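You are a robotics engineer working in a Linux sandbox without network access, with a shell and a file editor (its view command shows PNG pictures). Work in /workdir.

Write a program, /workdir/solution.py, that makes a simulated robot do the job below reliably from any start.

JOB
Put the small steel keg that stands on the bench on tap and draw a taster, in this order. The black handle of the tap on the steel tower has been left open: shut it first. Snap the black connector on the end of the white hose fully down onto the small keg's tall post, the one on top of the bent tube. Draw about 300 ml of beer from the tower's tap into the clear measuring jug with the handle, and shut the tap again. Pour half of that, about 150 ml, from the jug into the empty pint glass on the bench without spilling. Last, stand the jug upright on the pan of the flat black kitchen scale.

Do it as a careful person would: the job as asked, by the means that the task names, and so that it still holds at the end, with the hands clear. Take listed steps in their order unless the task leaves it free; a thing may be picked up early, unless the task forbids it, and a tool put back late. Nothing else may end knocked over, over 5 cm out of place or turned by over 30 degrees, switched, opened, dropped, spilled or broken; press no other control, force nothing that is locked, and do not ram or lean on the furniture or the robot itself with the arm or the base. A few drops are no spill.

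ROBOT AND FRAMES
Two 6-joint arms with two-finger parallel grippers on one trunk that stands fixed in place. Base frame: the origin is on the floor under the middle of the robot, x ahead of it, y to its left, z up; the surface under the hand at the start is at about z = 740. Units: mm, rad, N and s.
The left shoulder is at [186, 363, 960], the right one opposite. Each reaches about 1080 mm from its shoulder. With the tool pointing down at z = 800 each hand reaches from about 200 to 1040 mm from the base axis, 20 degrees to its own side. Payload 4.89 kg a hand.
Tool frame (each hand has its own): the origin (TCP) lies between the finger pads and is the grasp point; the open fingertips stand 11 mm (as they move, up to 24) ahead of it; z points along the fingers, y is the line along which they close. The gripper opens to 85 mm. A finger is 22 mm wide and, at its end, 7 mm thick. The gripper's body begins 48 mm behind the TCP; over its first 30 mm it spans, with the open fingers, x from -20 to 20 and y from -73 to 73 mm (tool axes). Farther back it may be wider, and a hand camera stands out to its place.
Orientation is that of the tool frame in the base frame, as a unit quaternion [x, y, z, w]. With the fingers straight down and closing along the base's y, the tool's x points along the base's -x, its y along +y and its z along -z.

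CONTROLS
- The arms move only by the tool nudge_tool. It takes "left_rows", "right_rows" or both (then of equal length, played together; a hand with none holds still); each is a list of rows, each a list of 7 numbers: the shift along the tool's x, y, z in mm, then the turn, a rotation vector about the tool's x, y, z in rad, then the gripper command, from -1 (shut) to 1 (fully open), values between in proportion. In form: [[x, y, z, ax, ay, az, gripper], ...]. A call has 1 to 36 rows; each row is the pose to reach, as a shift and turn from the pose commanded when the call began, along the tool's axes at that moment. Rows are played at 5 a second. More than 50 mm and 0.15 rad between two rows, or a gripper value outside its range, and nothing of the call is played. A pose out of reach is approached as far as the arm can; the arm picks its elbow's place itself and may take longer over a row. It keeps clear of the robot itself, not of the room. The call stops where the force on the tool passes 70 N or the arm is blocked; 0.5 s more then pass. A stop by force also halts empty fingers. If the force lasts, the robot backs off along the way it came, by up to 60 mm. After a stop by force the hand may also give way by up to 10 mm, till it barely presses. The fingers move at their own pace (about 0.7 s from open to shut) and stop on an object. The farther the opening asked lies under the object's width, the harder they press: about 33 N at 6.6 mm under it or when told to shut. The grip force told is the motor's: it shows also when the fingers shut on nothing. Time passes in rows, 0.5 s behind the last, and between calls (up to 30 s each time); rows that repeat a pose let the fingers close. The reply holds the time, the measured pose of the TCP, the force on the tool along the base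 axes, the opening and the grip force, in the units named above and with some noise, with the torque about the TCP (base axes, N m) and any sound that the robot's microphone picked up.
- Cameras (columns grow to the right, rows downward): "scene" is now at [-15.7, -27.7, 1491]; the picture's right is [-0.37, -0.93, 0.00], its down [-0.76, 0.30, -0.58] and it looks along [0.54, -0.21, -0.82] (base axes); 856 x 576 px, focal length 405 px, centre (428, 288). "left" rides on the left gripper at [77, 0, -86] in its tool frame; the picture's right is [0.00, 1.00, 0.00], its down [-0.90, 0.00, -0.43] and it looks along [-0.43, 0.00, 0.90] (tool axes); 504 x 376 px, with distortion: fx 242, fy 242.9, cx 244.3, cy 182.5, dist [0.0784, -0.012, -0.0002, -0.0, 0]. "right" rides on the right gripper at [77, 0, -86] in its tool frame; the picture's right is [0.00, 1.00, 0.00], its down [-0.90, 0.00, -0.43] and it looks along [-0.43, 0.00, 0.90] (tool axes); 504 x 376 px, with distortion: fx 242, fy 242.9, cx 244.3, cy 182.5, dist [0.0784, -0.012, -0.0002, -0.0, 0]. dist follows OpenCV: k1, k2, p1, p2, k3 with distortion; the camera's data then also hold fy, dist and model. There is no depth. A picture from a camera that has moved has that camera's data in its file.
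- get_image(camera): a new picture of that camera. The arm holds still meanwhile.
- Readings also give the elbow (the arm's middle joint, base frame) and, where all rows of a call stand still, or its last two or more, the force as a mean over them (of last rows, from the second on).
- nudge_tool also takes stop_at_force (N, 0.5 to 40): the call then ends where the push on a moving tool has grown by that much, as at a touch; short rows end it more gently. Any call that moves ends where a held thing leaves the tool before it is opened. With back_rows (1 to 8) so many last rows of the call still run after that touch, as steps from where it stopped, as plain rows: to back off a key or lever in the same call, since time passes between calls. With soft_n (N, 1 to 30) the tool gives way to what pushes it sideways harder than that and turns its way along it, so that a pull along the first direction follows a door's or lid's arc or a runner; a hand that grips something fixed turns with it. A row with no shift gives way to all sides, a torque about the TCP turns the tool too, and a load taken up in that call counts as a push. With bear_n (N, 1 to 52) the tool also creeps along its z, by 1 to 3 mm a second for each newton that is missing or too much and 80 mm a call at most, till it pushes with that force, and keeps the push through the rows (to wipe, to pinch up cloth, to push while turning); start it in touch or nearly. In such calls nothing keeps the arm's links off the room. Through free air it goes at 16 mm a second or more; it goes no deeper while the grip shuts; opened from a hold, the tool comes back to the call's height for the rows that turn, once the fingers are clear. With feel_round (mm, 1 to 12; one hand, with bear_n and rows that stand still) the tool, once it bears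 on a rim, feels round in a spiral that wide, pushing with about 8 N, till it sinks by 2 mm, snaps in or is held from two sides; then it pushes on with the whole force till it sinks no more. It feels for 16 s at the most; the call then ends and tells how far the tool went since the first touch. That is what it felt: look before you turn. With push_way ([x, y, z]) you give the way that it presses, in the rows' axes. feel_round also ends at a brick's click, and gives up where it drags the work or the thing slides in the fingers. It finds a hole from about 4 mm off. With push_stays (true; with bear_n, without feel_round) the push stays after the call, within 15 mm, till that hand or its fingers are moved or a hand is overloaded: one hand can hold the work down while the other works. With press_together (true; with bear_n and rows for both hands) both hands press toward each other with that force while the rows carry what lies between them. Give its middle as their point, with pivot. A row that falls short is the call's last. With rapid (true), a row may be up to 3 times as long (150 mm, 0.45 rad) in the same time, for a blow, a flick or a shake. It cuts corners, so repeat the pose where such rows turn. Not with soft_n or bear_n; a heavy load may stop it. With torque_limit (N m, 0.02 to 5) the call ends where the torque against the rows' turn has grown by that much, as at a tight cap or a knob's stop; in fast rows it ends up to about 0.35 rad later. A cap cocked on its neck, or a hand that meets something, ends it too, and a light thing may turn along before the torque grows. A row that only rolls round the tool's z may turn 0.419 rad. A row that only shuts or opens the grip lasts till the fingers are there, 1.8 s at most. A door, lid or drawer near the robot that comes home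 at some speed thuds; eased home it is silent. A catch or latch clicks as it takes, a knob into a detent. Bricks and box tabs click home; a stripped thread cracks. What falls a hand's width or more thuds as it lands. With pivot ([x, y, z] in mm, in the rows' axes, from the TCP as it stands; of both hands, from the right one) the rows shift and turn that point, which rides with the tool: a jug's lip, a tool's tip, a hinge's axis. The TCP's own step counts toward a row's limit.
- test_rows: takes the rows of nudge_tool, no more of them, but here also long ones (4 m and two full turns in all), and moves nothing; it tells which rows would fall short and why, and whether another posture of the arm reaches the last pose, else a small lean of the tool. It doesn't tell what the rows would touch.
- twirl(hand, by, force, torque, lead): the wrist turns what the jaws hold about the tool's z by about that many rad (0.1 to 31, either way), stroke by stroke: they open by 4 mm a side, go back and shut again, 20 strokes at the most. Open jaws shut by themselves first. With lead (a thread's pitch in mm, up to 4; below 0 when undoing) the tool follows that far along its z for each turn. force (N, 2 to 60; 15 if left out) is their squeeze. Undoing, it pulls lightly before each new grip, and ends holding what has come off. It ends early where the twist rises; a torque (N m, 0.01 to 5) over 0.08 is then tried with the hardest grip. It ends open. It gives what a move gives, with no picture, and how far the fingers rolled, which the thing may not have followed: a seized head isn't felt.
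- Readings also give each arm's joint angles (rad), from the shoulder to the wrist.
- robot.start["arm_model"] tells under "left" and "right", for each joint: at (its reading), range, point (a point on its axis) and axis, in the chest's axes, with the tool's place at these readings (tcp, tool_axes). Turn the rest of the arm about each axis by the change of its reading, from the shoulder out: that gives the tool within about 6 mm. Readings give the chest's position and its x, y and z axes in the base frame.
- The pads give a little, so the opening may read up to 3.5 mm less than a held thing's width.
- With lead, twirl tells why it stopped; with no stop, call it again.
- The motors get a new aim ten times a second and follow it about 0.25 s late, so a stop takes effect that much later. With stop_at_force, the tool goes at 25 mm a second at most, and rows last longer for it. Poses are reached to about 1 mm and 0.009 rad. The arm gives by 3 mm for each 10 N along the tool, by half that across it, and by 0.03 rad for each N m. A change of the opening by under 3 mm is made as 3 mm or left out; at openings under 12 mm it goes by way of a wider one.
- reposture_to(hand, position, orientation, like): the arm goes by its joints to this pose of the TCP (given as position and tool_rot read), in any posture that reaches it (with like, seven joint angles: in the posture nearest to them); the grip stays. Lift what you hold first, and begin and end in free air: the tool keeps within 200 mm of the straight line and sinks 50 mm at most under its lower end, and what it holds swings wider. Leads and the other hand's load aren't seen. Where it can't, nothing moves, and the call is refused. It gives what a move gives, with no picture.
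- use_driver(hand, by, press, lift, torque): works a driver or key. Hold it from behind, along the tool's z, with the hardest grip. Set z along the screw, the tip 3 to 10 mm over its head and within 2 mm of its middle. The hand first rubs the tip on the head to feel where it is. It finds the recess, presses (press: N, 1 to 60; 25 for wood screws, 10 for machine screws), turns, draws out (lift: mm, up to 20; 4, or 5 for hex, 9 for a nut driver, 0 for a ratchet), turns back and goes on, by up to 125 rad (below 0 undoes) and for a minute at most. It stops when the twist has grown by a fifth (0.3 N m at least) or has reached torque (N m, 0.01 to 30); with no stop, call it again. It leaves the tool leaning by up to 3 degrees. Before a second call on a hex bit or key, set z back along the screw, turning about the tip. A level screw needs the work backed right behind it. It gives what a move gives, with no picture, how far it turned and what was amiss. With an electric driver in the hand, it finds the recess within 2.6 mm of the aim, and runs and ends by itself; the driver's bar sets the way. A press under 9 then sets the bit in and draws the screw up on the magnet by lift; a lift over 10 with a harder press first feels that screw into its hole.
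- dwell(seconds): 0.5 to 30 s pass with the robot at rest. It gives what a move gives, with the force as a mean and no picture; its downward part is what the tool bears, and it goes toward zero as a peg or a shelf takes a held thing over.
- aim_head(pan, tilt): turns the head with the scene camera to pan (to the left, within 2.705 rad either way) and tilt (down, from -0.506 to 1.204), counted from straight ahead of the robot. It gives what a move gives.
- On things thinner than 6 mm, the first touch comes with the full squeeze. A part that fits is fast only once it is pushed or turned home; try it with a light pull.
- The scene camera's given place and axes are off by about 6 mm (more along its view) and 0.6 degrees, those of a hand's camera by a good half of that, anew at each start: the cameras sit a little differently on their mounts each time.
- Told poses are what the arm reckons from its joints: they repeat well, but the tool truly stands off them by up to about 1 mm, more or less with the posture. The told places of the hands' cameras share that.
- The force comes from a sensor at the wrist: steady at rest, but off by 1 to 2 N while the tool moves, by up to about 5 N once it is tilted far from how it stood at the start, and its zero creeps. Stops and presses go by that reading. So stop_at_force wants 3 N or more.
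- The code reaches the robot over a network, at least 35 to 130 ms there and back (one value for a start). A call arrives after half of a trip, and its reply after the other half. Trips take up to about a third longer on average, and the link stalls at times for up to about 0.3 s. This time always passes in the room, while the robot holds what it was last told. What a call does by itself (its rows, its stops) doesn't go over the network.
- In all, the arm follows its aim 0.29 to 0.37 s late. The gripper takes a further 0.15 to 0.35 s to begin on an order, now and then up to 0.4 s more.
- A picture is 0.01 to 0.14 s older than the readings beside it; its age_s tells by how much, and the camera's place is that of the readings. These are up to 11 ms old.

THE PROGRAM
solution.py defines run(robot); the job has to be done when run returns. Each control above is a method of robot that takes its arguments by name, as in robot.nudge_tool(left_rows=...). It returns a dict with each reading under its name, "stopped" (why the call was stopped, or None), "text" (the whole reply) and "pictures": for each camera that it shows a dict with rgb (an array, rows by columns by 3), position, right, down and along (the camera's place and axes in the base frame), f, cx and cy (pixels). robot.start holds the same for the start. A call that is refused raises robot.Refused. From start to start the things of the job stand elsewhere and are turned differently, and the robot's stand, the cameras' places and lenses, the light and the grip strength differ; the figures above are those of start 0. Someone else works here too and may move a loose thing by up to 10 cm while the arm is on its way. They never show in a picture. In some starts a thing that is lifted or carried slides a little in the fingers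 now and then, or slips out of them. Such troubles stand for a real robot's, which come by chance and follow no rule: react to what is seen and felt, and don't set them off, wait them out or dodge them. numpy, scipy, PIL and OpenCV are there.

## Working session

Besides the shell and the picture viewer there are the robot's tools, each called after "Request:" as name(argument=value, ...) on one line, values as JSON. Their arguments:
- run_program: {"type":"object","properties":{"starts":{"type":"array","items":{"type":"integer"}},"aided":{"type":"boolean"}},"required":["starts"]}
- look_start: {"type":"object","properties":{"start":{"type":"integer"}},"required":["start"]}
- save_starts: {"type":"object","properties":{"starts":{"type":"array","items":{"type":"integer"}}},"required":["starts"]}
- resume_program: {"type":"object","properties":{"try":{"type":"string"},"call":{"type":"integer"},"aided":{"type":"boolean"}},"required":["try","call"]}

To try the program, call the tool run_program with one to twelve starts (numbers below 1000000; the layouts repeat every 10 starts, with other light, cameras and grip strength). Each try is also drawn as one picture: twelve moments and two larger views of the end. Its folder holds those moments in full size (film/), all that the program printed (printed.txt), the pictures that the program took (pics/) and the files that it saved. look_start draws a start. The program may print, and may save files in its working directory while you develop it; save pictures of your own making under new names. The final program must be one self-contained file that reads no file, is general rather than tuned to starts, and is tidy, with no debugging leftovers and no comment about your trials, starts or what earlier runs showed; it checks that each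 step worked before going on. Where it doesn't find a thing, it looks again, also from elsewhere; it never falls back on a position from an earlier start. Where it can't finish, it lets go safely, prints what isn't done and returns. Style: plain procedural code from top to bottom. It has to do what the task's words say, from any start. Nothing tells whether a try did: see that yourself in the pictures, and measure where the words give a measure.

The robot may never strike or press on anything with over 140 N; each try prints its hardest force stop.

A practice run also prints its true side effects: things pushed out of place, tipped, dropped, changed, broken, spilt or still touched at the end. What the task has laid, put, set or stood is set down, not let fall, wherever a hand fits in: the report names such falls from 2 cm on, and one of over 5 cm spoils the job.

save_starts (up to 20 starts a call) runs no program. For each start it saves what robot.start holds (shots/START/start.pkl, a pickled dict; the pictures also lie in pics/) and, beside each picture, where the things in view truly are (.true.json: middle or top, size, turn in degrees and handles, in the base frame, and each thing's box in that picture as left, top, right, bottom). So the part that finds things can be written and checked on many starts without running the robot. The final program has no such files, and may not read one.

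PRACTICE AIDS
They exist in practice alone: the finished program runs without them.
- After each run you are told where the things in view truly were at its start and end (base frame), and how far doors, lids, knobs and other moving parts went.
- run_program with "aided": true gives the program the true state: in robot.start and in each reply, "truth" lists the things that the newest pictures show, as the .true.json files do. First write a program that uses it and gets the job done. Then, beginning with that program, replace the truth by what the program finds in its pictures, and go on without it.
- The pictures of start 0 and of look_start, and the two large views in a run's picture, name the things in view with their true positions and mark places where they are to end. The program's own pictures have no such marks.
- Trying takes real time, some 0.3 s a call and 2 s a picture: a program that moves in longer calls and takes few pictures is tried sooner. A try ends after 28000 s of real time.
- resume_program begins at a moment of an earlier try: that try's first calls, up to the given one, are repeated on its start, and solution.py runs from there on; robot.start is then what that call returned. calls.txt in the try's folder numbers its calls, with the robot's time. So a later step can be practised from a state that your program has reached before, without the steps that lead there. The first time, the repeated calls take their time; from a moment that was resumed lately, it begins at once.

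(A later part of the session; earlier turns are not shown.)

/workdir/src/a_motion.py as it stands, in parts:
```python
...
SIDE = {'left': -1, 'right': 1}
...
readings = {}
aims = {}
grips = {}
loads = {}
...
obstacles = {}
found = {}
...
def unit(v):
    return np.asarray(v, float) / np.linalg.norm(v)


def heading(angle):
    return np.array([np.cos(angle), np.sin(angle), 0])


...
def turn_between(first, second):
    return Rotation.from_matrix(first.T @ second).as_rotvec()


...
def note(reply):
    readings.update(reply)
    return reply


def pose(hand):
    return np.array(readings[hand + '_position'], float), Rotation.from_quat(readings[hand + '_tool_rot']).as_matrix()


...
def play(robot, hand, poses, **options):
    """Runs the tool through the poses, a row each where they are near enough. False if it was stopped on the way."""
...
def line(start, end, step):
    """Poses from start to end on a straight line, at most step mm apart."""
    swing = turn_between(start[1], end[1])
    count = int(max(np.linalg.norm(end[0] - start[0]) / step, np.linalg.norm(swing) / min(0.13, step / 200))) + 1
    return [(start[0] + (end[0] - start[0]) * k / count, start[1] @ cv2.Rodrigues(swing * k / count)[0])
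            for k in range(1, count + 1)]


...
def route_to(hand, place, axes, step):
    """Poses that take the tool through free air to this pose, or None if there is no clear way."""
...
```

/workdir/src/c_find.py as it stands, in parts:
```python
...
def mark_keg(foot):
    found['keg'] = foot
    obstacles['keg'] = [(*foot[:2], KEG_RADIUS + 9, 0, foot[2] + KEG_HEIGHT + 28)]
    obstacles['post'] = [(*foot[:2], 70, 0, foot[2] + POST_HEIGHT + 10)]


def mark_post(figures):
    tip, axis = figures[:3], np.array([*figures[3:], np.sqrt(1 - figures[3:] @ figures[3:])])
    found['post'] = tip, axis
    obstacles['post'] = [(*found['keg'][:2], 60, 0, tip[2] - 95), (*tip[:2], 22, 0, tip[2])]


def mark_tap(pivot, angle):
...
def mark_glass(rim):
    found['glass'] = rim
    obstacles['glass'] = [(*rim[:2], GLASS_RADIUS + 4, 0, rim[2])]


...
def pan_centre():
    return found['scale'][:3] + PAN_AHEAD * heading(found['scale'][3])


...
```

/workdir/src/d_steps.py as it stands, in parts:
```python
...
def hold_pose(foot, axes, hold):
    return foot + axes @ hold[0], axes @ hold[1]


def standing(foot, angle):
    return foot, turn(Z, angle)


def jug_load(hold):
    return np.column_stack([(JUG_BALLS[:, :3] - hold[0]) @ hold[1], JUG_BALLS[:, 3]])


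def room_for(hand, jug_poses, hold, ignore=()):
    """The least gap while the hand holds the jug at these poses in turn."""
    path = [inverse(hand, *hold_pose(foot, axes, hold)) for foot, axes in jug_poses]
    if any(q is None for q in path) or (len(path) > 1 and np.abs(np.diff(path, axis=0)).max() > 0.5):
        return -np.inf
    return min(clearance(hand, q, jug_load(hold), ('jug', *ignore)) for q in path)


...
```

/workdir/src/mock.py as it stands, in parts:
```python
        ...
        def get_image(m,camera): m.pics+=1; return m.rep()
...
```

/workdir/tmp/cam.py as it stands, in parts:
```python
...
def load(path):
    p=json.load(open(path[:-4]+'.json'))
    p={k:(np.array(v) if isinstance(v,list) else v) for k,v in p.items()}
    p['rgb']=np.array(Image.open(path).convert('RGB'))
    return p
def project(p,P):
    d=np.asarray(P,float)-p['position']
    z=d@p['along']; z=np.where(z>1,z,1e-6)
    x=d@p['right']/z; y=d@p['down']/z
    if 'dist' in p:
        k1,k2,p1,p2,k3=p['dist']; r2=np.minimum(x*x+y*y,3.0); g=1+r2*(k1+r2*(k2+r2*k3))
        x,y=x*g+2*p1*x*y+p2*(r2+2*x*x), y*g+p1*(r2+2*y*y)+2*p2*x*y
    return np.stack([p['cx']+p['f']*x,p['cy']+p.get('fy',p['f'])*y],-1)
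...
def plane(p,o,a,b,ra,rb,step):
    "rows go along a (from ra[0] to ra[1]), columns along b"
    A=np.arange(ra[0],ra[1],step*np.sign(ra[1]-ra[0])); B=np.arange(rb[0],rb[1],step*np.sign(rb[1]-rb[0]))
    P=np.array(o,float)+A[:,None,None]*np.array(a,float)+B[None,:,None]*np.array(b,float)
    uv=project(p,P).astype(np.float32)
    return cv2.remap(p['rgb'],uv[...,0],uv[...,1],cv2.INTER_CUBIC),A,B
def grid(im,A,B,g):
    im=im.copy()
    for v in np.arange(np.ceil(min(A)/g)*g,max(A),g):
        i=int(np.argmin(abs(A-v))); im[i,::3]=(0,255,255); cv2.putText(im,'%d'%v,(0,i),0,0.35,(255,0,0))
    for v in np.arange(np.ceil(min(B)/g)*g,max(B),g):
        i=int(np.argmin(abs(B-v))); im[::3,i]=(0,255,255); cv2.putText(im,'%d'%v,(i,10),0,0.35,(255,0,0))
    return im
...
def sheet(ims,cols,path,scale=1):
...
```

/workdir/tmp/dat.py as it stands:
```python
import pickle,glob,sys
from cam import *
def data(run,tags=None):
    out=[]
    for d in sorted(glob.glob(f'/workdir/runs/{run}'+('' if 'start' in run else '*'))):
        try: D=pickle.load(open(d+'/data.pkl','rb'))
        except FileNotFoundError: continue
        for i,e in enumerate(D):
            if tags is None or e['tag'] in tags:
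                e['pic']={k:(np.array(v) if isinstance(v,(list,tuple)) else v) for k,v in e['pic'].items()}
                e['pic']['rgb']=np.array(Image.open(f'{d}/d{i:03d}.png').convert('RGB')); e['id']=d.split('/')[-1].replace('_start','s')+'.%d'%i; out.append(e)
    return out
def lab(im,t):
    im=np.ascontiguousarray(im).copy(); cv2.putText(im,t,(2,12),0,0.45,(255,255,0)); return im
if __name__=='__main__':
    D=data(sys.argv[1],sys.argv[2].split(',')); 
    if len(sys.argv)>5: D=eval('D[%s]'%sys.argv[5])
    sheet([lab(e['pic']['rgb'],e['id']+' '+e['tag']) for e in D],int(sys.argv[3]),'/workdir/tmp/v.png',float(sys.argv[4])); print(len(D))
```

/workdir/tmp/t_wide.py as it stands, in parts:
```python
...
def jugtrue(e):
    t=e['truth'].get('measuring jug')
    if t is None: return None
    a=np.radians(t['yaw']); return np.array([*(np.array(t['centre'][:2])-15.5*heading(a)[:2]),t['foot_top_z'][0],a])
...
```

View /workdir/tmp/v.png

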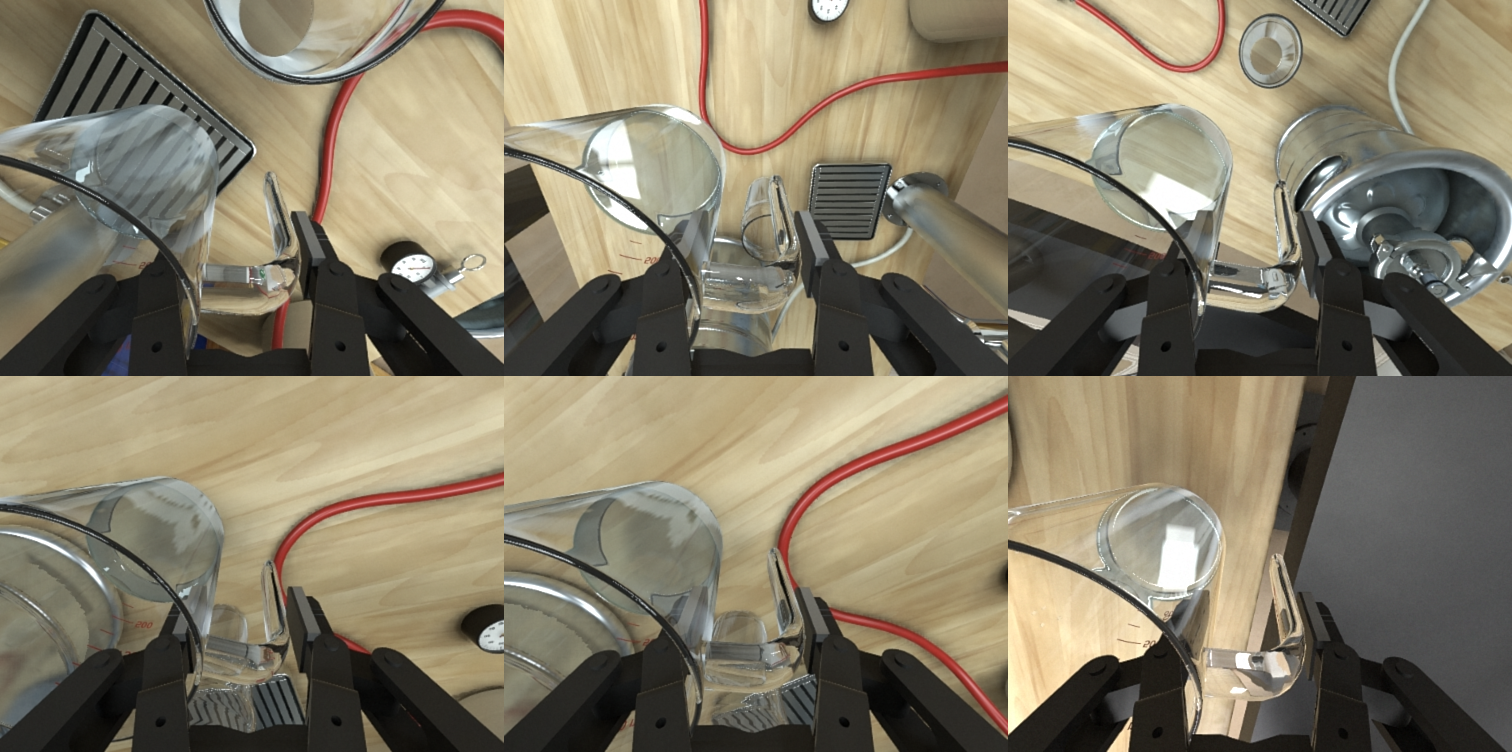

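```bash
cd /workdir/tmp; cat vis.py | sed -n 1,80p; python3 - <<'E'
import json,glob
t=json.load(open(sorted(glob.glob('../shots/1/pics/*scene*.true.json'))[0]))
T=t['things'] if isinstance(t,dict) else t
for x in T: print(x)
E
```

```text
import sys; sys.path.insert(0,'/workdir/tmp')
from dat import *
import time,os
_s=''.join(open('/workdir/src/'+f).read() for f in ('a_motion.py','b_match.py','b_models.py') if os.path.exists('/workdir/src/'+f))
exec(_s,globals())
np.set_printoptions(precision=2,suppress=True,linewidth=170)
def toolpose(e,h): return np.array(e['r'][h+'_position'],float),Rotation.from_quat(e['r'][h+'_tool_rot']).as_matrix()
def whichhand(e): return min(SIDE,key=lambda h:np.linalg.norm(toolpose(e,h)[0]-e['pic']['position']))
def intool(e,h=None):
    p,R=toolpose(e,h or whichhand(e)); v={k:x for k,x in e['pic'].items() if isinstance(k,str)}
    v['position']=R.T@(v['position']-p)
    for k in('right','down','along'): v[k]=R.T@v[k]
    return v
def draw(view,model,fig,zoom=4,pad=12,size=None,text=''):
    parts=model(np.array([fig],float),view['position']); E=np.vstack([project(view,s[0]) for k,s in parts]); H,W=view['rgb'].shape[:2]
    lo=np.clip(E.reshape(-1,2).min(0)-pad,0,[W-9,H-9]).astype(int); hi=np.clip(E.reshape(-1,2).max(0)+pad,lo+8,[W,H]).astype(int)
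    if size: zoom=size/max(hi-lo)
    im=cv2.resize(view['rgb'][lo[1]:hi[1],lo[0]:hi[0]],None,fx=zoom,fy=zoom,interpolation=cv2.INTER_CUBIC)
    for a,b in (E-lo+0.5)*zoom-0.5:
        m=(a+b)/2; r=b-a; r/=np.linalg.norm(r)+1e-9; n=r[::-1]*[-1,1]
        cv2.line(im,tuple(((m-2*r)*16).astype(int)),tuple(((m+2*r)*16).astype(int)),(0,255,0),1,cv2.LINE_AA,4)
        cv2.circle(im,tuple(((m+4*n)*16).astype(int)),8,(255,0,255),-1,cv2.LINE_AA,4)
    return lab(im,text)
def OFF(e): return e['found']['off']

def joint_fit(sets,model,shape,sdoubt,own,odoubt,rounds=4,reach=2):
    "alternate: shape figures (first) shared by all sets, own figures per set"
    own=[np.array(o,float) for o in own]; shape=np.array(shape,float); n=len(shape)
    for r in range(rounds):
        own=[refine(vs,lambda f,eye:model(np.hstack([np.tile(shape,(len(f),1)),f]),eye),o,np.array(odoubt,float),reach) for vs,o in zip(sets,own)]
        look={v['position'].tobytes():i for i,vs in enumerate(sets) for v in vs}; m=len(own[0])
        def big(f,eye):
            i=look[eye.tobytes()]; return model(np.hstack([f[:,:n],f[:,n+i*m:n+i*m+m]]),eye)
        f=refine([v for vs in sets for v in vs],big,np.hstack([shape]+own),np.hstack([sdoubt]+[odoubt]*len(own)).astype(float),reach)
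        shape=f[:n]; own=list(f[n:].reshape(-1,m))
    return shape,np.array(own)
def runs(D): return sorted({e['id'].split('.')[0] for e in D})
def of(D,run): return [e for e in D if e['id'].startswith(run+'.')]

_park={}
def mounted(e):
    "the picture in the tool frame, by the mount measured at rest"
    run=e['id'].split('.')[0]; h=whichhand(e)
    if (run,h) not in _park: _park[run,h]=intool(data(run.replace('s','_start'),['parkL' if h=='left' else 'parkR'])[0],h)
    v={k:x for k,x in e['pic'].items() if isinstance(k,str)}
    for k in('position','right','down','along'): v[k]=_park[run,h][k].copy()
    v['position']+=np.random.normal(0,1e-6,3)
    return v
_fix=pickle.load(open('/workdir/tmp/fix.pkl','rb')) if os.path.exists('/workdir/tmp/fix.pkl') else {}
def fixof(e):
    run=e['id'].split('.')[0]; h=whichhand(e)
    if (run,h) not in _fix:
        D=[x for x in data(run.replace('s','_start'),['parkL','parkR','survey'] if run.startswith('022') else ['parkL','parkR','tap','postfar','tray']) if whichhand(x)==h]
        _fix[run,h]=match([mounted(x) for x in D],fingers_model,[0,0,0],[12,9,12],[1.5]*3)[0]; pickle.dump(_fix,open('/workdir/tmp/fix.pkl','wb'))
    return _fix[run,h]
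def V(e):
    "corrected view in the base frame"
    v={k:x for k,x in e['pic'].items() if isinstance(k,str)}
    if 'dist' in v:
        m=mounted(e); o=fixof(e); v['position']=v['position']-sum(v[k]*(m[k]@o) for k in('right','down','along')); v['opening']=e['r'][whichhand(e)+'_width']
    return v
def VT(e):
    v=mounted(e); v['position']=v['position']-fixof(e); return v
def side_on(v,o,axis,hr,w,step,g=5):
    F=facing(np.array([o],float),axis,v['position'])[0]
    im,A,B=plane(v,o,F[:,2],F[:,0],hr,(-w,w) if np.isscalar(w) else w,step); return grid(im,A,B,g) if g else im
{'name': 'tap handle', 'centre': [788.0, 150.0, 1074.0], 'handles': [[782.0, 150.0, 1084.0]], 'moves': 'turns', 'axis': [0.0, -1.0, 0.0], 'pivot': [820.0, 150.0, 1023.0], 'now': 32.0, 'shut_open': [0.0, 32.0], 'box': [358, 117, 372, 146]}
{'name': 'small keg beer post', 'centre': [480.0, -70.0, 1194.0], 'moves': 'turns', 'axis': [-0.23, -0.17, 0.96], 'pivot': [484.0, -68.0, 1180.0], 'now': 0.0, 'shut_open': [0.0, 180.0], 'box': [471, 147, 488, 171]}
{'name': 'measuring jug', 'centre': [295.0, 171.0, 812.0], 'size': [173.0, 120.0, 145.0], 'yaw': -3.0, 'tilt': 0, 'foot_top_z': [740.0, 885.0], 'handles': [[375.0, 167.0, 820.0]], 'box': [304, 335, 375, 431]}
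{'name': 'pint glass', 'centre': [437.0, 501.0, 815.0], 'size': [87.0, 84.0, 150.0], 'yaw': 180.0, 'tilt': 0, 'foot_top_z': [740.0, 890.0], 'box': [170, 290, 237, 353]}
{'name': 'kitchen scale pan', 'top': [358.0, -470.0, 758.0], 'size': [146.0, 140.0], 'yaw': -90.0}
{'name': 'small keg gas post', 'centre': [516.0, -32.0, 1081.0], 'moves': 'turns', 'axis': [0.0, 0.0, 1.0], 'pivot': [516.0, -32.0, 1066.0], 'now': 0.0, 'shut_open': [0.0, 180.0], 'box': [445, 195, 455, 215]}
{'name': 'small keg clamp', 'centre': [492.0, -45.0, 1057.0], 'size': [108.0, 45.0, 17.0], 'yaw': -98.0, 'tilt': 0, 'foot_top_z': [1049.0, 1066.0], 'box': [429, 211, 489, 236]}
{'name': 'small keg clamp swing bolt', 'centre': [507.0, -91.0, 1057.0], 'handles': [[538.0, -96.0, 1057.0]], 'moves': 'turns', 'axis': [0.0, 0.0, -1.0], 'pivot': [490.0, -89.0, 1057.0], 'now': 0.1, 'shut_open': [0.0, 95.0], 'box': [479, 216, 485, 228]}
{'name': 'small keg clamp jaw', 'centre': [530.0, -48.0, 1057.0], 'handles': [[514.0, -90.0, 1057.0]], 'moves': 'turns', 'axis': [0.0, 0.0, 1.0], 'pivot': [515.0, 0.0, 1057.0], 'now': -0.2, 'shut_open': [0.0, 115.0], 'box': [430, 202, 489, 220]}
{'name': 'small keg clamp wing nut', 'centre': [538.0, -96.0, 1057.0], 'handles': [[543.0, -96.0, 1057.0]], 'moves': 'turns', 'axis': [0.99, -0.14, 0.0], 'pivot': [518.0, -93.0, 1057.0], 'now': 4.8, 'shut_open': [0.0, 2520.0], 'box': [478, 201, 490, 212]}
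{'name': 'small keg cap', 'centre': [508.0, -45.0, 983.0], 'size': [66.0, 64.0, 403.0], 'yaw': 0.0, 'tilt': 0, 'foot_top_z': [782.0, 1185.0], 'handles': [[495.0, -59.0, 1130.0]], 'box': [440, 167, 482, 226]}
```

```bash
cd /workdir; cat src/b_match.py; cat tmp/t_wide.py | head -30; cat tmp/ed.py
```

```text
# ---------------------------------------------------------------- matching outlines to pictures

def project(view, points):
    offset = points - view['position']
    depth = np.maximum(offset @ view['along'], 1)
    x, y = offset @ view['right'] / depth, offset @ view['down'] / depth
    k1, k2, p1, p2, k3 = view.get('dist', np.zeros(5))
    r2 = np.minimum(x * x + y * y, 3)
    gain = 1 + r2 * (k1 + r2 * (k2 + r2 * k3))
    x, y = x * gain + 2 * p1 * x * y + p2 * (r2 + 2 * x * x), y * gain + p1 * (r2 + 2 * y * y) + 2 * p2 * x * y
    return np.stack([view['cx'] + view['f'] * x, view['cy'] + view.get('fy', view['f']) * y], axis=-1)


def seen_from(view, place, axes):
    """The view with its camera's place and axes told in another frame."""
    return {**view, 'position': (view['position'] - place) @ axes,
            **{name: view[name] @ axes for name in ('right', 'down', 'along')}}


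def sample(image, pixels):
    flat = np.clip(pixels, -9, 9999).astype(np.float32).reshape(len(pixels), -1, 2)
    values = cv2.remap(image, flat, None, cv2.INTER_LINEAR, borderMode=cv2.BORDER_REPLICATE)
    return values.reshape(pixels.shape[:-1] + image.shape[2:])


def layer(view, kind, reach):
    """The picture as brightness, colour or warmth (wood is warm, steel is not), blurred to suit the reach."""
    if (kind, reach) not in view:
        rgb = cv2.GaussianBlur(view['rgb'].astype(np.float32), (0, 0), 0.5 * reach)
        grey = rgb.mean(axis=2)
        warmth = (rgb[..., 0] - rgb[..., 2]) / (grey + 20)
        black, light = np.percentile(grey, [0.5, 75])
        rgb, grey = (rgb - black) / (light - black), (grey - black) / (light - black)
        layers = {'steel': 1.5 * warmth, 'black': np.minimum(rgb.max(axis=2), 0.6),
                  'any': np.dstack([grey, 1.5 * warmth, 3 * (rgb[..., 1] - grey)])}
        view[kind, reach] = layers.get(kind, grey).astype(np.float32)
    return view[kind, reach]


def seen_as(view, strokes):
    """Where the strokes lie in the picture, and the way across each of them, out of the body."""
    ends = project(view, strokes)
    run = ends[..., 1, :] - ends[..., 0, :]
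    return ends.mean(axis=-2), run[..., ::-1] * [-1, 1] / (np.linalg.norm(run, axis=-1, keepdims=True) + 1e-6)


def in_sight(view, pixels):
    """Whether the pixels lie in the picture and not behind the fingers."""
    inside = np.all((pixels > 1) & (pixels < np.array(view['rgb'].shape[1::-1]) - 2), axis=-1)
    if 'opening' in view:
        inside &= (pixels[..., 1] < FINGER_ROW) | (np.abs(pixels[..., 0] - view['cx']) < 0.75 * view['opening'])
    return inside


def evidence(view, middle, across, kind, reach):
    """How well (up to 1) the picture shows a thin dark line there, or the edge of a dark, a steel or any body."""
    reach = max(reach, 3.5) if kind == 'band' else reach
    image = layer(view, kind, reach)
    if kind in ('line', 'band'):
        sides = np.minimum(sample(image, middle + 2 * reach * across), sample(image, middle - 2 * reach * across))
        contrast = 2 * (sides - sample(image, middle)) / (sides + 0.15)
    else:
        contrast = sample(image, middle + reach * across) - sample(image, middle - reach * across)
        if kind == 'any':
            contrast = np.linalg.norm(contrast, axis=-1)
    return in_sight(view, middle) * contrast / (np.abs(contrast) + 0.15)


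def score(views, model, figures, reach):
    """The mean evidence for each row of figures. A stroke out of sight counts as half a stroke without any."""
    total = count = 0
    for view in views:
        for kind, strokes in model(figures, view['position']):
            middle, across = seen_as(view, strokes)
            total = total + evidence(view, middle, across, kind, reach).sum(axis=1)
            count = count + (0.5 + 0.5 * in_sight(view, middle)).sum(axis=1)
    return total / count


def refine(views, model, figures, steps, reach):
    """Draws each stroke to the best edge near it by robust least squares. A step is the doubt about a figure."""
    guess = figures
    for span in (2 * reach, 1.5 * reach, 2.5, 2, 1.5, 1.5):
        shifts, trials = np.linspace(-span, span, 21), figures + np.vstack([0 * steps, np.diag(steps / 10)])
        slopes, misses, trust = [], [], []
        for view in views:
            for kind, strokes in model(trials, view['position']):
                middle, across = seen_as(view, strokes)
                strength = evidence(view, middle[0] + shifts[:, None, None] * across[0], across[0], kind, max(1, span / 3))
                peak = np.maximum(strength - 0.9 * strength.max(axis=0), 0) + 1e-9
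                misses.append(shifts @ peak / peak.sum(axis=0))
                trust.append(np.maximum(strength.max(axis=0), 0) ** 2 * (strength.argmax(axis=0) % 20 > 0))
                slopes.append(10 * ((middle[1:] - middle[0]) * across[0]).sum(axis=-1).T)
        slopes, misses, trust, change = np.vstack(slopes), np.hstack(misses), np.hstack(trust), 0 * steps
        for _ in range(4):
            weighed = slopes.T * trust / (1 + (3 * (misses - slopes @ change) / span) ** 2)
            change = np.linalg.solve(weighed @ slopes + 0.05 * np.eye(len(steps)),
                                     weighed @ misses + 0.05 * (guess - figures) / (steps + 1e-9))
        figures = figures + change * steps
    return figures


def matches(views, model, guess, spans, steps, reach, count):
    """The best sets of figures within the spans round the guess, each with how well it fits the views, best first."""
    guess, steps = np.array(guess, float), np.array(steps, float)
    counts = np.round(np.array(spans) / (steps + 1e-9))
    cells = np.stack(np.meshgrid(*[np.arange(-n, n + 1) for n in counts]), axis=-1).reshape(-1, len(steps))
    scores = np.hstack([score(views, model, guess + some * steps, reach)
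                        for some in np.array_split(cells, len(cells) // 2000 + 1)])
    fits = []
    while len(fits) < count and scores.max() > -1:
        cell = cells[scores.argmax()]
        scores[np.abs(cells - cell).max(axis=1) <= 2] = -1
        fits.append(refine(views, model, guess + cell * steps, steps, reach))
    return sorted(zip(fits, score(views, model, np.array(fits), 0.75 * reach)), key=lambda pair: -pair[1])


def match(views, model, guess, spans, steps, reach=2.0):
    return matches(views, model, guess, spans, steps, reach, 5)[0]


def strokes_along(corners, length):
    """The line through the corners (rows of coordinates), cut into strokes of about this length."""
    corners = np.array(corners, float)
    points = np.vstack([np.linspace(a, b, max(1, round(np.linalg.norm(b - a) / length)), endpoint=False)
                        for a, b in zip(corners, corners[1:])] + [corners[-1]])
    return np.stack([points[:-1], points[1:]], axis=1)


def arc(radius, height, start=0, end=360, count=32):
    angles = np.radians(np.linspace(start, end, count + 1))
    return strokes_along(np.column_stack([radius * np.cos(angles), radius * np.sin(angles), 0 * angles + height]), 1e9)


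def placed(strokes, origin, axes):
    """The strokes of a body's own frame at each of many places and axes."""
    return origin[:, None, None] + (strokes.reshape(-1, 3) @ np.swapaxes(axes, -1, -2)).reshape(-1, len(strokes), 2, 3)


def turned(rotations):
    return Rotation.from_rotvec(rotations).as_matrix()


def facing(origin, axis, eye):
    """Axes for bodies of revolution: z along the axis, and -y toward the eye, so that x is the side of the outline."""
    axis = np.broadcast_to(axis, origin.shape)
    side = np.cross(axis, eye - origin)
    side /= np.linalg.norm(side, axis=-1, keepdims=True)
    return np.stack([side, np.cross(axis, side), axis], axis=-1)


def flanks(profile, length):
    """Both sides of the outline of a body of revolution, from its profile of (radius, height) going up."""
    right = strokes_along([(radius, 0, height) for radius, height in profile], length)
    return np.vstack([right, right[:, ::-1] * [-1, 1, 1]])


def silhouette(profile, origin, axis, eye, length):
    """The flanks and both ends of a body of revolution."""
    axes = facing(origin, axis, eye)
    parts = [placed(flanks(profile, length), origin, axes)]
    for (radius, height), start in ((profile[-1], 30), (profile[0], 210)):
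        mirror = np.where((((eye - origin) * axis).sum(axis=1) > height)[:, None, None], 1, [1, -1, 1])
        parts.append(placed(arc(radius, height, start, start + 120, round(2 * radius / length) + 1), origin, axes * mirror))
    return np.hstack(parts)


def posed(figures):
    """Place and axes from figures that are x, y, z, heading, pitch and roll."""
    return figures[:, :3], Rotation.from_euler('ZYX', figures[:, 3:6]).as_matrix()


from vis import *
def tops(views, model, guess, spans, steps, reach=2.0, rivals=5):
    steps=np.array(steps,float); counts=np.round(np.array(spans)/(steps+1e-9))
    cells=np.stack(np.meshgrid(*[np.arange(-n,n+1) for n in counts]),axis=-1).reshape(-1,len(steps))
    scores=np.hstack([score(views,model,guess+some*steps,reach) for some in np.array_split(cells,len(cells)//2000+1)])
    fits=[]
    while len(fits)<rivals and scores.max()>-1:
        cell=cells[scores.argmax()]; scores[np.abs(cells-cell).max(axis=1)<=2]=-1
        fits.append(refine(views,model,guess+cell*steps,steps,reach))
    return np.array(fits),score(views,model,np.array(fits),0.75*reach)
def jugtrue(e):
    t=e['truth'].get('measuring jug')
    if t is None: return None
    a=np.radians(t['yaw']); return np.array([*(np.array(t['centre'][:2])-15.5*heading(a)[:2]),t['foot_top_z'][0],a])
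def report(name,F,S,true,tol=45):
    d=np.linalg.norm(F[:,:2]-true[:2],axis=1); ok=d<tol
    t=S[ok].max() if ok.any() else -1; f=S[~ok].max() if (~ok).any() else -1
    return '%s %.2f/%.2f#%s %s%s'%(name,t,f,np.argmax(ok) if ok.any() else '-',(F[ok][S[ok].argmax()]-true)[:2].round().astype(int) if ok.any() else '',' BAD' if f>t else '')
if __name__=='__main__':
  for e in data('02[01]',['overview']):
    if not e['id'].endswith('.0'): continue
    v=V(e); o=np.array([*(np.array(e['truth']['tap handle']['pivot'][:2])-[820,150]),0]); out=[e['id']]; t=time.time()
    out.append(report('keg',*tops([v],keg_model,[620,-100,BENCH],[400,700,0],[12,12,0],3),o+[508,-45,BENCH]))
    out.append(report('scale',*tops([v],scale_model,[620,-100,758,0],[400,700,0,3.1],[16,16,0,0.2],4),np.array([*(o+[340,-470,758]),0])))
    out.append(report('jug',*tops([v],ring_model(58.5),[620,-100,885],[400,700,0],[4,4,0],1.5),jugtrue(e)[:3]))
    out.append(report('glass',*tops([v],ring_model(42),[620,-100,890],[400,700,0],[4,4,0],1.5),np.array(e['truth']['pint glass']['centre'])))
    print(' | '.join(out),'%.0fs'%(time.time()-t),flush=True)
import re,os
os.chdir('/workdir/src')
def sub(f,a,b):
    s=open(f).read(); assert s.count(a)==1,(f,a,s.count(a)); open(f,'w').write(s.replace(a,b))
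def block(f,name,new):
    s=open(f).read(); m=re.search(r'^def %s\(.*?(?=^(?:def |# ---)|\Z)'%name,s,re.S|re.M); assert m,name
    open(f,'w').write(s[:m.start()]+(new.strip('\n')+'\n\n\n' if new else '')+s[m.end():])
```

```bash
cd /workdir/tmp; grep -n -A8 "^def plane\|^def grid\|^def sheet" cam.py; cat > t_side.py <<'E'
from vis import *
from t_wide import jugtrue
c=[]
for e in data('02[456]',['final','tap','tapangle','watch','glass','postfar','display']):
    try: t=jugtrue(e)
    except: t=None
    if t is None or 'jug' not in e['found']: continue
    if e['truth']['measuring jug'].get('tilt',0)>3: continue
    foot,ang=e['found']['jug']
    if np.linalg.norm(foot[:2]-t[:2])>8: continue
    v={k:x for k,x in e['pic'].items()}
    mid=foot+80*heading(ang)+80*Z; s=unit(mid-v['position']); n=heading(ang+np.pi/2)
    px=project(v,mid)
    if not(40<px[0]<460 and 40<px[1]<230): continue
    c.append((abs(s@n)/np.linalg.norm(mid-v['position'])*300,e,foot,ang))
c.sort(key=lambda x:-x[0]); ims=[]
for sc,e,foot,ang in c[:6]:
    im,A,B=plane(e['pic'],foot,heading(ang),Z,(30,120),(-5,155),0.25); ims.append(lab(grid(im,A,B,10),e['id']+' %.2f'%sc)); print(e['id'],e['tag'],sc,im.shape)
sheet(ims,3,'v.png',1.0)
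E
python3 t_side.py
```

```text
29:def plane(p,o,a,b,ra,rb,step):
30-    "rows go along a (from ra[0] to ra[1]), columns along b"
31-    A=np.arange(ra[0],ra[1],step*np.sign(ra[1]-ra[0])); B=np.arange(rb[0],rb[1],step*np.sign(rb[1]-rb[0]))
32-    P=np.array(o,float)+A[:,None,None]*np.array(a,float)+B[None,:,None]*np.array(b,float)
33-    uv=project(p,P).astype(np.float32)
34-    return cv2.remap(p['rgb'],uv[...,0],uv[...,1],cv2.INTER_CUBIC),A,B
35:def grid(im,A,B,g):
36-    im=im.copy()
37-    for v in np.arange(np.ceil(min(A)/g)*g,max(A),g):
38-        i=int(np.argmin(abs(A-v))); im[i,::3]=(0,255,255); cv2.putText(im,'%d'%v,(0,i),0,0.35,(255,0,0))
39-    for v in np.arange(np.ceil(min(B)/g)*g,max(B),g):
40-        i=int(np.argmin(abs(B-v))); im[::3,i]=(0,255,255); cv2.putText(im,'%d'%v,(i,10),0,0.35,(255,0,0))
41-    return im
42-def tri(ps,uvs):
43-    M=np.zeros((3,3)); b=np.zeros(3)
--
47:def sheet(ims,cols,path,scale=1):
48-    h=max(i.shape[0] for i in ims); w=max(i.shape[1] for i in ims)
49-    rows=-(-len(ims)//cols); S=np.zeros((rows*h,cols*w,3),np.uint8)
50-    for k,i in enumerate(ims):
51-        if i.ndim==2: i=np.dstack([i]*3)
52-        S[k//cols*h:k//cols*h+i.shape[0],k%cols*w:k%cols*w+i.shape[1]]=i
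53-    if scale!=1: S=cv2.resize(S,None,fx=scale,fy=scale,interpolation=cv2.INTER_AREA if scale<1 else cv2.INTER_CUBIC)
54-    Image.fromarray(S).save(path)
024s112.60 display 0.544059761308923 (360, 640, 3)
025s123.70 final 0.535213628590503 (360, 640, 3)
026s126.62 display 0.5308870259163551 (360, 640, 3)
026s44.65 final 0.5232283098236996 (360, 640, 3)
024s114.60 final 0.520148362280211 (360, 640, 3)
025s123.71 display 0.518910144982049 (360, 640, 3)
```

View /workdir/tmp/v.png

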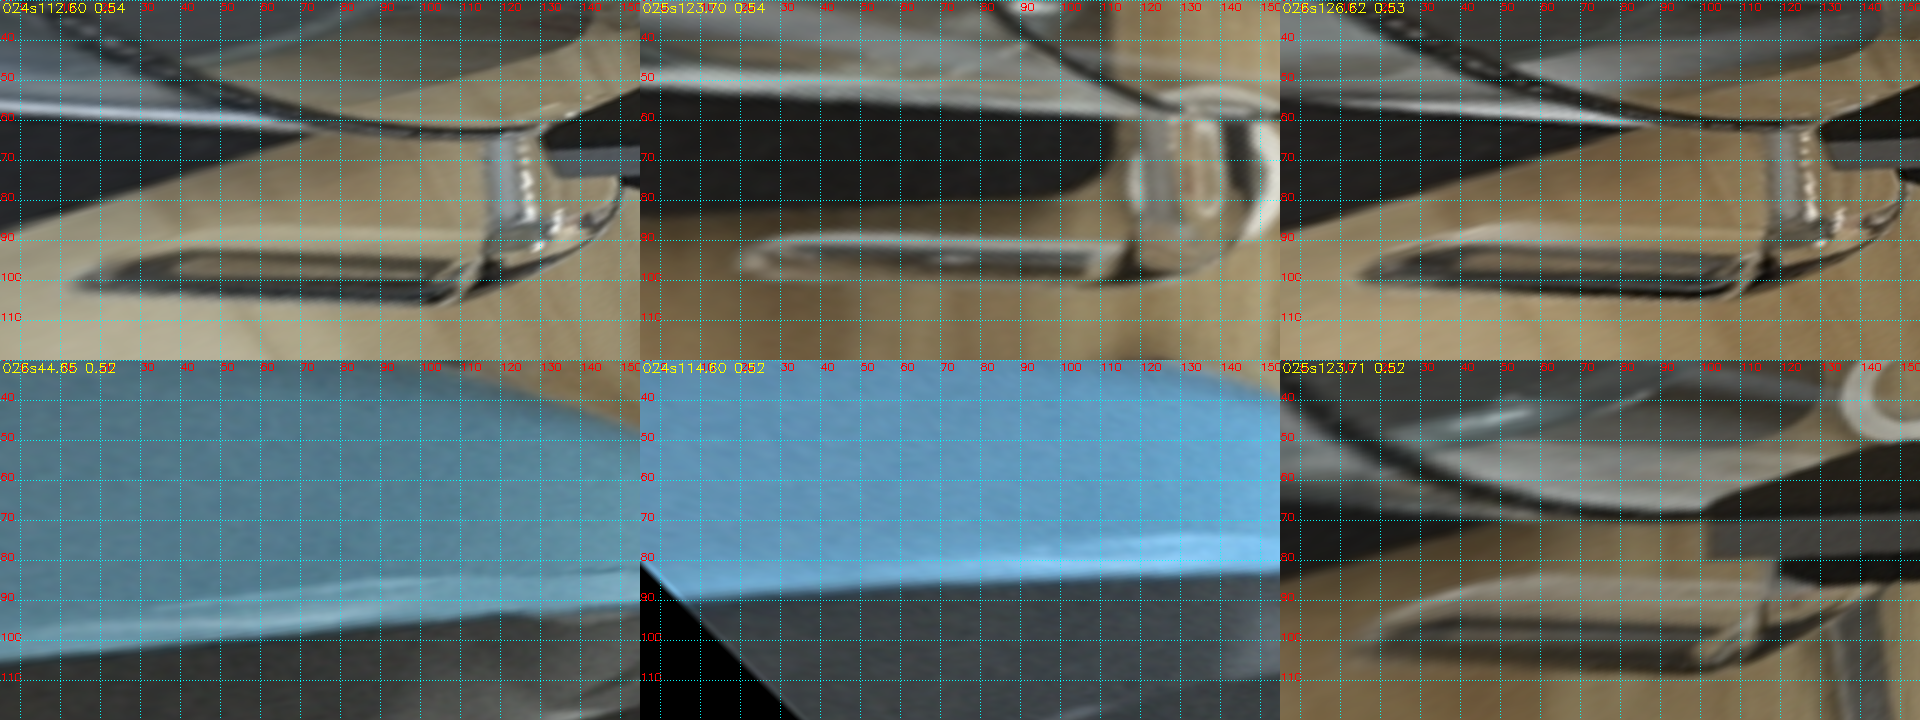

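```bash
cd /workdir; cp solution.py tmp/solution_026.py; cat src/b.sh; cat > tmp/exp1.py <<'E'

def run(robot):
    note(robot.start)
    for hand in SIDE: aims[hand], grips[hand] = pose(hand), 1.0
    h='right' if readings['right_width']<55 and readings['right_position'][2]<1000 else 'left'; grips[h]=-1
    p,R=aims[h]
    goal=np.array([168.2,-169.7,887.5]) if h=='right' else np.array([631.1,149.0,1039.7])
    for k in range(1,9):
        ok=play(robot,h,line(aims[h],(p+(goal-p)*k/6,R),20))
        r=readings; print(k,r['time_s'],r[h+'_position'],r[h+'_width'],r[h+'_grip_force'],r[h+'_contact_force'],r[h+'_moment'],r['stopped'])
        v=robot.get_image(camera=h)
        if not ok: break
E
cat src/a_motion.py tmp/exp1.py > solution.py
```

```text
#!/bin/bash
cd /workdir/src; ./mk.sh a_motion.py x_dbg.py b_match.py b_models.py c_find.py d_steps.py e_run.py; cd ..; python3 -c "import solution" && wc -l solution.py
```

Request:
resume_program(try="026_start131", call=247, aided=true)

```text
start 131: the program ran to its end; ended at 479 s after 16 calls; force stops 0; side effects: jug is still touched; picture: runs/027_start131/film.png
truly, at the start (base frame, mm): tap handle middle [788.0, 150.0, 1074.0], turned to 32.0 degrees (shut 0.0, open 32.0); small keg beer post middle [480.0, -70.0, 1194.0], turned to 0.0 degrees (shut 0.0, open 180.0); measuring jug middle [295.0, 171.0, 812.0], turned -3.0 degrees; pint glass middle [437.0, 501.0, 815.0], turned 180.0 degrees; kitchen scale pan top [358.0, -470.0, 758.0], turned -90.0 degrees; small keg gas post middle [516.0, -32.0, 1081.0], turned to 0.0 degrees (shut 0.0, open 180.0); small keg clamp swing bolt middle [507.0, -91.0, 1057.0], turned to 0.1 degrees (shut 0.0, open 95.0); small keg clamp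 middle [492.0, -45.0, 1057.0], turned -98.0 degrees; small keg clamp wing nut middle [538.0, -96.0, 1057.0], turned to 4.8 degrees (shut 0.0, open 2520.0); small keg clamp jaw middle [530.0, -48.0, 1057.0], turned to -0.2 degrees (shut 0.0, open 115.0); small keg cap middle [508.0, -45.0, 983.0], turned 0.0 degrees
truly, at the end (base frame, mm): tap handle middle [820.0, 150.0, 1083.0], turned to 0.0 degrees (shut 0.0, open 32.0); small keg beer post middle [480.0, -70.0, 1194.0], turned to 0.0 degrees (shut 0.0, open 180.0); measuring jug middle [217.0, -220.0, 848.0], turned -173.0 degrees; pint glass middle [437.0, 501.0, 815.0], turned 180.0 degrees; kitchen scale middle [340.0, -470.0, 749.0], turned -90.0 degrees; spare clamp wing nut middle [476.0, -388.0, 750.0], turned to 42.2 degrees (shut 0.0, open 2520.0); small keg middle [509.0, -45.0, 898.0], turned 0.0 degrees; small keg cap middle [508.0, -45.0, 983.0], turned 0.0 degrees; small keg clamp swing bolt middle [507.0, -91.0, 1057.0], turned to 0.2 degrees (shut 0.0, open 95.0); small keg clamp middle [492.0, -45.0, 1057.0], turned -98.0 degrees; spare clamp jaw middle [505.0, -427.0, 749.0], turned to -0.1 degrees (shut 0.0, open 115.0); small keg clamp wing nut middle [538.0, -96.0, 1057.0], turned to 6.5 degrees (shut 0.0, open 2520.0); small keg clamp jaw middle [530.0, -48.0, 1057.0], turned to -0.2 degrees (shut 0.0, open 115.0)
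truly, parts that move: tap handle turns from 0 (shut) to 32 (open) degrees: 32 at the start, -0 to 32 on the way, 0 at the end; small keg beer post turns from 0 (shut) to 180 (open) degrees: 0 at the start, 0 to 0 on the way, 0 at the end; small keg gas post turns from 0 (shut) to 180 (open) degrees: 0 at the start, 0 to 0 on the way, 0 at the end; small keg clamp swing bolt turns from 0 (shut) to 95 (open) degrees: 0.1 at the start, 0.1 to 0.2 on the way, 0.2 at the end; small keg clamp wing nut turns from 0 (shut) to 2520 (open) degrees: 4.8 at the start, 4.8 to 6.5 on the way, 6.5 at the end; small keg clamp jaw turns from 0 (shut) to 115 (open) degrees: -0.2 at the start, -0.2 to -0.2 on the way, -0.2 at the end; regulator knob turns from 0 (shut) to 300 (open) degrees: 0 at the start, 0 to 0 on the way, 0 at the end; grey gas disconnect collar slides from 0 (shut) to 4 (open) mm: -0 at the start, -0 to -0 on the way, -0 at the end
1 471.2 [195.4, -16.1, 878.8] 49.0 34.2 [0.4, 0.6, -3.8] [-0.11, 0.27, 0.0] None
2 472.4 [189.7, -47.2, 880.1] 49.0 34.0 [0.5, 0.5, -3.5] [-0.1, 0.29, -0.02] None
3 473.5 [184.5, -77.8, 881.9] 49.0 33.9 [0.3, 0.5, -3.8] [-0.1, 0.27, -0.01] None
4 474.6 [178.8, -108.3, 884.0] 49.0 34.1 [-0.5, 0.7, -3.4] [-0.14, 0.15, -0.02] None
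5 475.8 [173.7, -138.7, 885.4] 49.0 34.2 [-0.2, 0.4, -4.2] [-0.09, 0.2, -0.01] None
6 476.9 [167.9, -168.9, 887.7] 49.0 33.8 [-0.2, 0.3, -4.1] [-0.08, 0.19, -0.01] None
7 478.1 [163.2, -199.6, 889.1] 49.0 34.0 [0.0, 0.3, -3.4] [-0.08, 0.21, 0.0] None
8 479.2 [157.2, -230.7, 891.2] 49.0 33.9 [0.1, 0.2, -3.9] [-0.06, 0.23, -0.01] None
```

```bash
cd /workdir/tmp; cat > t_route.py <<'E'
import sys; sys.path.insert(0,'/workdir/tmp')
import pickle,numpy as np
exec(''.join(open('/workdir/src/'+f).read() for f in ('a_motion.py','b_match.py','b_models.py','c_find.py','d_steps.py')))
np.set_printoptions(precision=3,suppress=True,linewidth=200)
def state(run,n):
    e=pickle.load(open(f'/workdir/runs/{run}/data.pkl','rb'))[n]; readings.update(e['r']); f=e['found']; found.update(f)
    mark_keg(f['keg']); mark_tap(f['tap'][0],np.arctan2(f['tap'][1][1,0],f['tap'][1][0,0])); obstacles.pop('open handle'); mark_glass(f['glass']); mark_post(np.array([*f['post'][0],*f['post'][1][:2]]))
    for h in SIDE: aims[h]=pose(h)
    return e
if __name__=='__main__':
    state('026_start131',62); loads['right']=jug_load(found['hold'])
    pan, now = pan_centre(), found['jug'][1]
    angle = max(np.arange(24) * np.pi / 12, key=lambda a: 3 * np.cos(a - now) + min(40, room_for('right', [standing(pan + 50 * Z, a)], found['hold'])))
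    P=route_to('right', *hold_pose(*standing(pan + 45 * Z, angle), found['hold']), 35)
    last=aims['right']
    for p,R in P: print(p.round(),turn_between(last[1],R),R[:,2]); last=p,R
    pickle.dump(P,open('P131.pkl','wb'))
E
python3 t_route.py
```

```text
[195. -15. 890.] [ 0.    -0.    -0.005] [-0.004  0.001 -1.   ]
[188. -44. 900.] [ 0.    -0.    -0.005] [-0.004  0.002 -1.   ]
[179. -72. 907.] [ 0.    -0.    -0.005] [-0.003  0.002 -1.   ]
[ 168. -100.  910.] [ 0.    -0.    -0.005] [-0.003  0.002 -1.   ]
[ 157. -125.  909.] [ 0.    -0.    -0.005] [-0.003  0.002 -1.   ]
[ 185. -142.  911.] [ 0.    -0.    -0.005] [-0.002  0.002 -1.   ]
[ 211. -162.  912.] [ 0.     0.    -0.005] [-0.002  0.002 -1.   ]
[ 234. -183.  913.] [ 0.     0.    -0.005] [-0.001  0.002 -1.   ]
[ 255. -207.  915.] [ 0.     0.    -0.005] [-0.001  0.002 -1.   ]
[ 272. -232.  915.] [ 0.     0.    -0.005] [-0.001  0.002 -1.   ]
[ 286. -258.  916.] [ 0.     0.    -0.005] [-0.     0.002 -1.   ]
[ 297. -285.  917.] [ 0.     0.    -0.005] [-0.     0.002 -1.   ]
[ 305. -313.  917.] [ 0.     0.    -0.005] [ 0.     0.002 -1.   ]
[ 310. -340.  918.] [ 0.     0.    -0.005] [ 0.     0.001 -1.   ]
[ 312. -367.  918.] [ 0.     0.    -0.005] [ 0.     0.001 -1.   ]
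[ 311. -394.  918.] [-0.     0.    -0.005] [ 0.     0.001 -1.   ]
[ 307. -420.  917.] [-0.     0.    -0.005] [ 0.     0.001 -1.   ]
[ 301. -445.  917.] [-0.     0.    -0.005] [ 0.  0. -1.]
[ 293. -468.  917.] [-0.     0.    -0.005] [ 0.  0. -1.]
[ 283. -490.  916.] [-0.     0.    -0.005] [-0.  0. -1.]
```

```bash
cd /workdir/runs/026_start131/film; python3 -c "
import cv2,numpy as np
a,b=cv2.imread('09_443s.png'),cv2.imread('10_522s.png'); print(a.shape)
cv2.imwrite('/workdir/tmp/v.png',np.hstack([a,b]))"
```

```text
(400, 640, 3)
```

View /workdir/tmp/v.png

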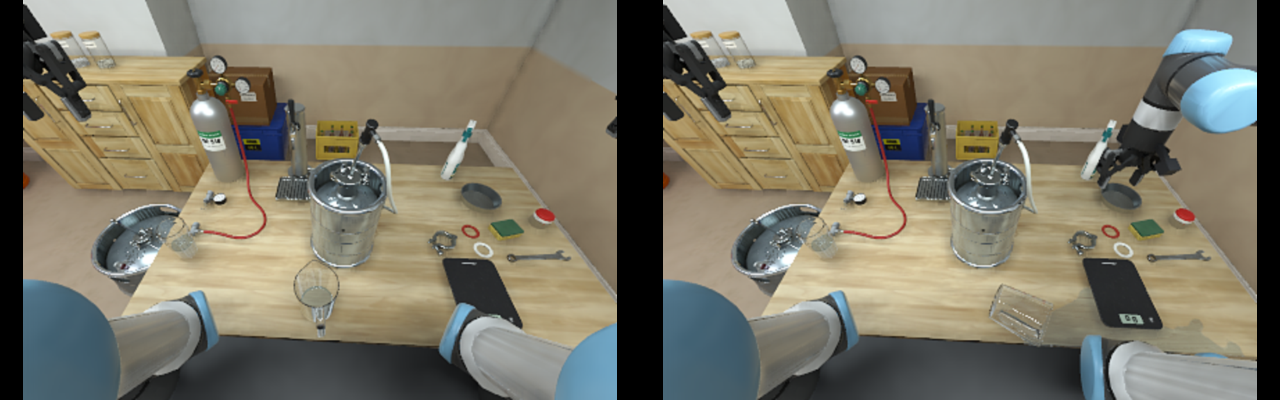

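```bash
cd /workdir; cat > tmp/exp1.py <<'E'

def run(robot):
    note(robot.start)
    for hand in SIDE: aims[hand], grips[hand] = pose(hand), 1.0
    h='right'; grips[h]=-1
    p,R=aims[h]
    def rep(k):
        r=readings; print(k,r['time_s'],r[h+'_position'],r[h+'_width'],r[h+'_grip_force'],r[h+'_contact_force'],r[h+'_moment'],r['stopped'])
    for k,goal in enumerate([[160,-260,890],[200,14,890],[160,-260,890],[200,14,890],[160,-260,890],[200,14,890]]):
        ok=play(robot,h,line(aims[h],(np.array(goal,float),R),29))
        rep(k); v=robot.get_image(camera=h)
        if not ok: break
E
cat src/a_motion.py tmp/exp1.py > solution.py
```

```text
(no output)
```

Request:
resume_program(try="026_start131", call=247)

```text
start 131: the program ran to its end; ended at 473 s after 2 calls; force stops 0; side effects: jug is still touched; picture: runs/028_start131/film.png
truly, at the start (base frame, mm): tap handle middle [788.0, 150.0, 1074.0], turned to 32.0 degrees (shut 0.0, open 32.0); small keg beer post middle [480.0, -70.0, 1194.0], turned to 0.0 degrees (shut 0.0, open 180.0); measuring jug middle [295.0, 171.0, 812.0], turned -3.0 degrees; pint glass middle [437.0, 501.0, 815.0], turned 180.0 degrees; kitchen scale pan top [358.0, -470.0, 758.0], turned -90.0 degrees; small keg gas post middle [516.0, -32.0, 1081.0], turned to 0.0 degrees (shut 0.0, open 180.0); small keg clamp swing bolt middle [507.0, -91.0, 1057.0], turned to 0.1 degrees (shut 0.0, open 95.0); small keg clamp middle [492.0, -45.0, 1057.0], turned -98.0 degrees; small keg clamp wing nut middle [538.0, -96.0, 1057.0], turned to 4.8 degrees (shut 0.0, open 2520.0); small keg clamp jaw middle [530.0, -48.0, 1057.0], turned to -0.2 degrees (shut 0.0, open 115.0); small keg cap middle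 [508.0, -45.0, 983.0], turned 0.0 degrees
truly, at the end (base frame, mm): tap handle middle [820.0, 150.0, 1083.0], turned to 0.0 degrees (shut 0.0, open 32.0); small keg beer post middle [480.0, -70.0, 1194.0], turned to 0.0 degrees (shut 0.0, open 180.0); measuring jug middle [223.0, -229.0, 846.0], turned -173.0 degrees; pint glass middle [437.0, 501.0, 815.0], turned 180.0 degrees; kitchen scale middle [340.0, -470.0, 749.0], turned -90.0 degrees; spare clamp wing nut middle [476.0, -388.0, 750.0], turned to 42.2 degrees (shut 0.0, open 2520.0); small keg middle [509.0, -45.0, 898.0], turned 0.0 degrees; small keg cap middle [508.0, -45.0, 983.0], turned 0.0 degrees; small keg clamp swing bolt middle [507.0, -91.0, 1057.0], turned to 0.2 degrees (shut 0.0, open 95.0); spare clamp jaw middle [505.0, -427.0, 749.0], turned to -0.1 degrees (shut 0.0, open 115.0); small keg clamp middle [492.0, -45.0, 1057.0], turned -98.0 degrees; small keg clamp wing nut middle [538.0, -96.0, 1057.0], turned to 6.5 degrees (shut 0.0, open 2520.0); spare clamp middle [540.0, -412.0, 749.0], turned 109.0 degrees; small keg clamp jaw middle [530.0, -48.0, 1057.0], turned to -0.2 degrees (shut 0.0, open 115.0)
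truly, parts that move: tap handle turns from 0 (shut) to 32 (open) degrees: 32 at the start, 0 to 32 on the way, 0 at the end; small keg beer post turns from 0 (shut) to 180 (open) degrees: 0 at the start, 0 to 0 on the way, 0 at the end; small keg gas post turns from 0 (shut) to 180 (open) degrees: 0 at the start, 0 to 0 on the way, 0 at the end; small keg clamp swing bolt turns from 0 (shut) to 95 (open) degrees: 0.1 at the start, 0.1 to 0.2 on the way, 0.2 at the end; small keg clamp wing nut turns from 0 (shut) to 2520 (open) degrees: 4.8 at the start, 4.8 to 6.5 on the way, 6.5 at the end; small keg clamp jaw turns from 0 (shut) to 115 (open) degrees: -0.2 at the start, -0.2 to -0.2 on the way, -0.2 at the end; black beer disconnect collar slides from 0 (shut) to 4 (open) mm: -0 at the start, -0 to -0 on the way, -0 at the end; kitchen scale tare button slides from 0 (shut) to 2 (open) mm: -0 at the start, -0 to -0 on the way, -0 at the end
0 472.8 [162.8, -239.5, 888.8] 49.0 34.1 [0.7, -0.1, -3.3] [0.01, 0.31, 0.0] None
```

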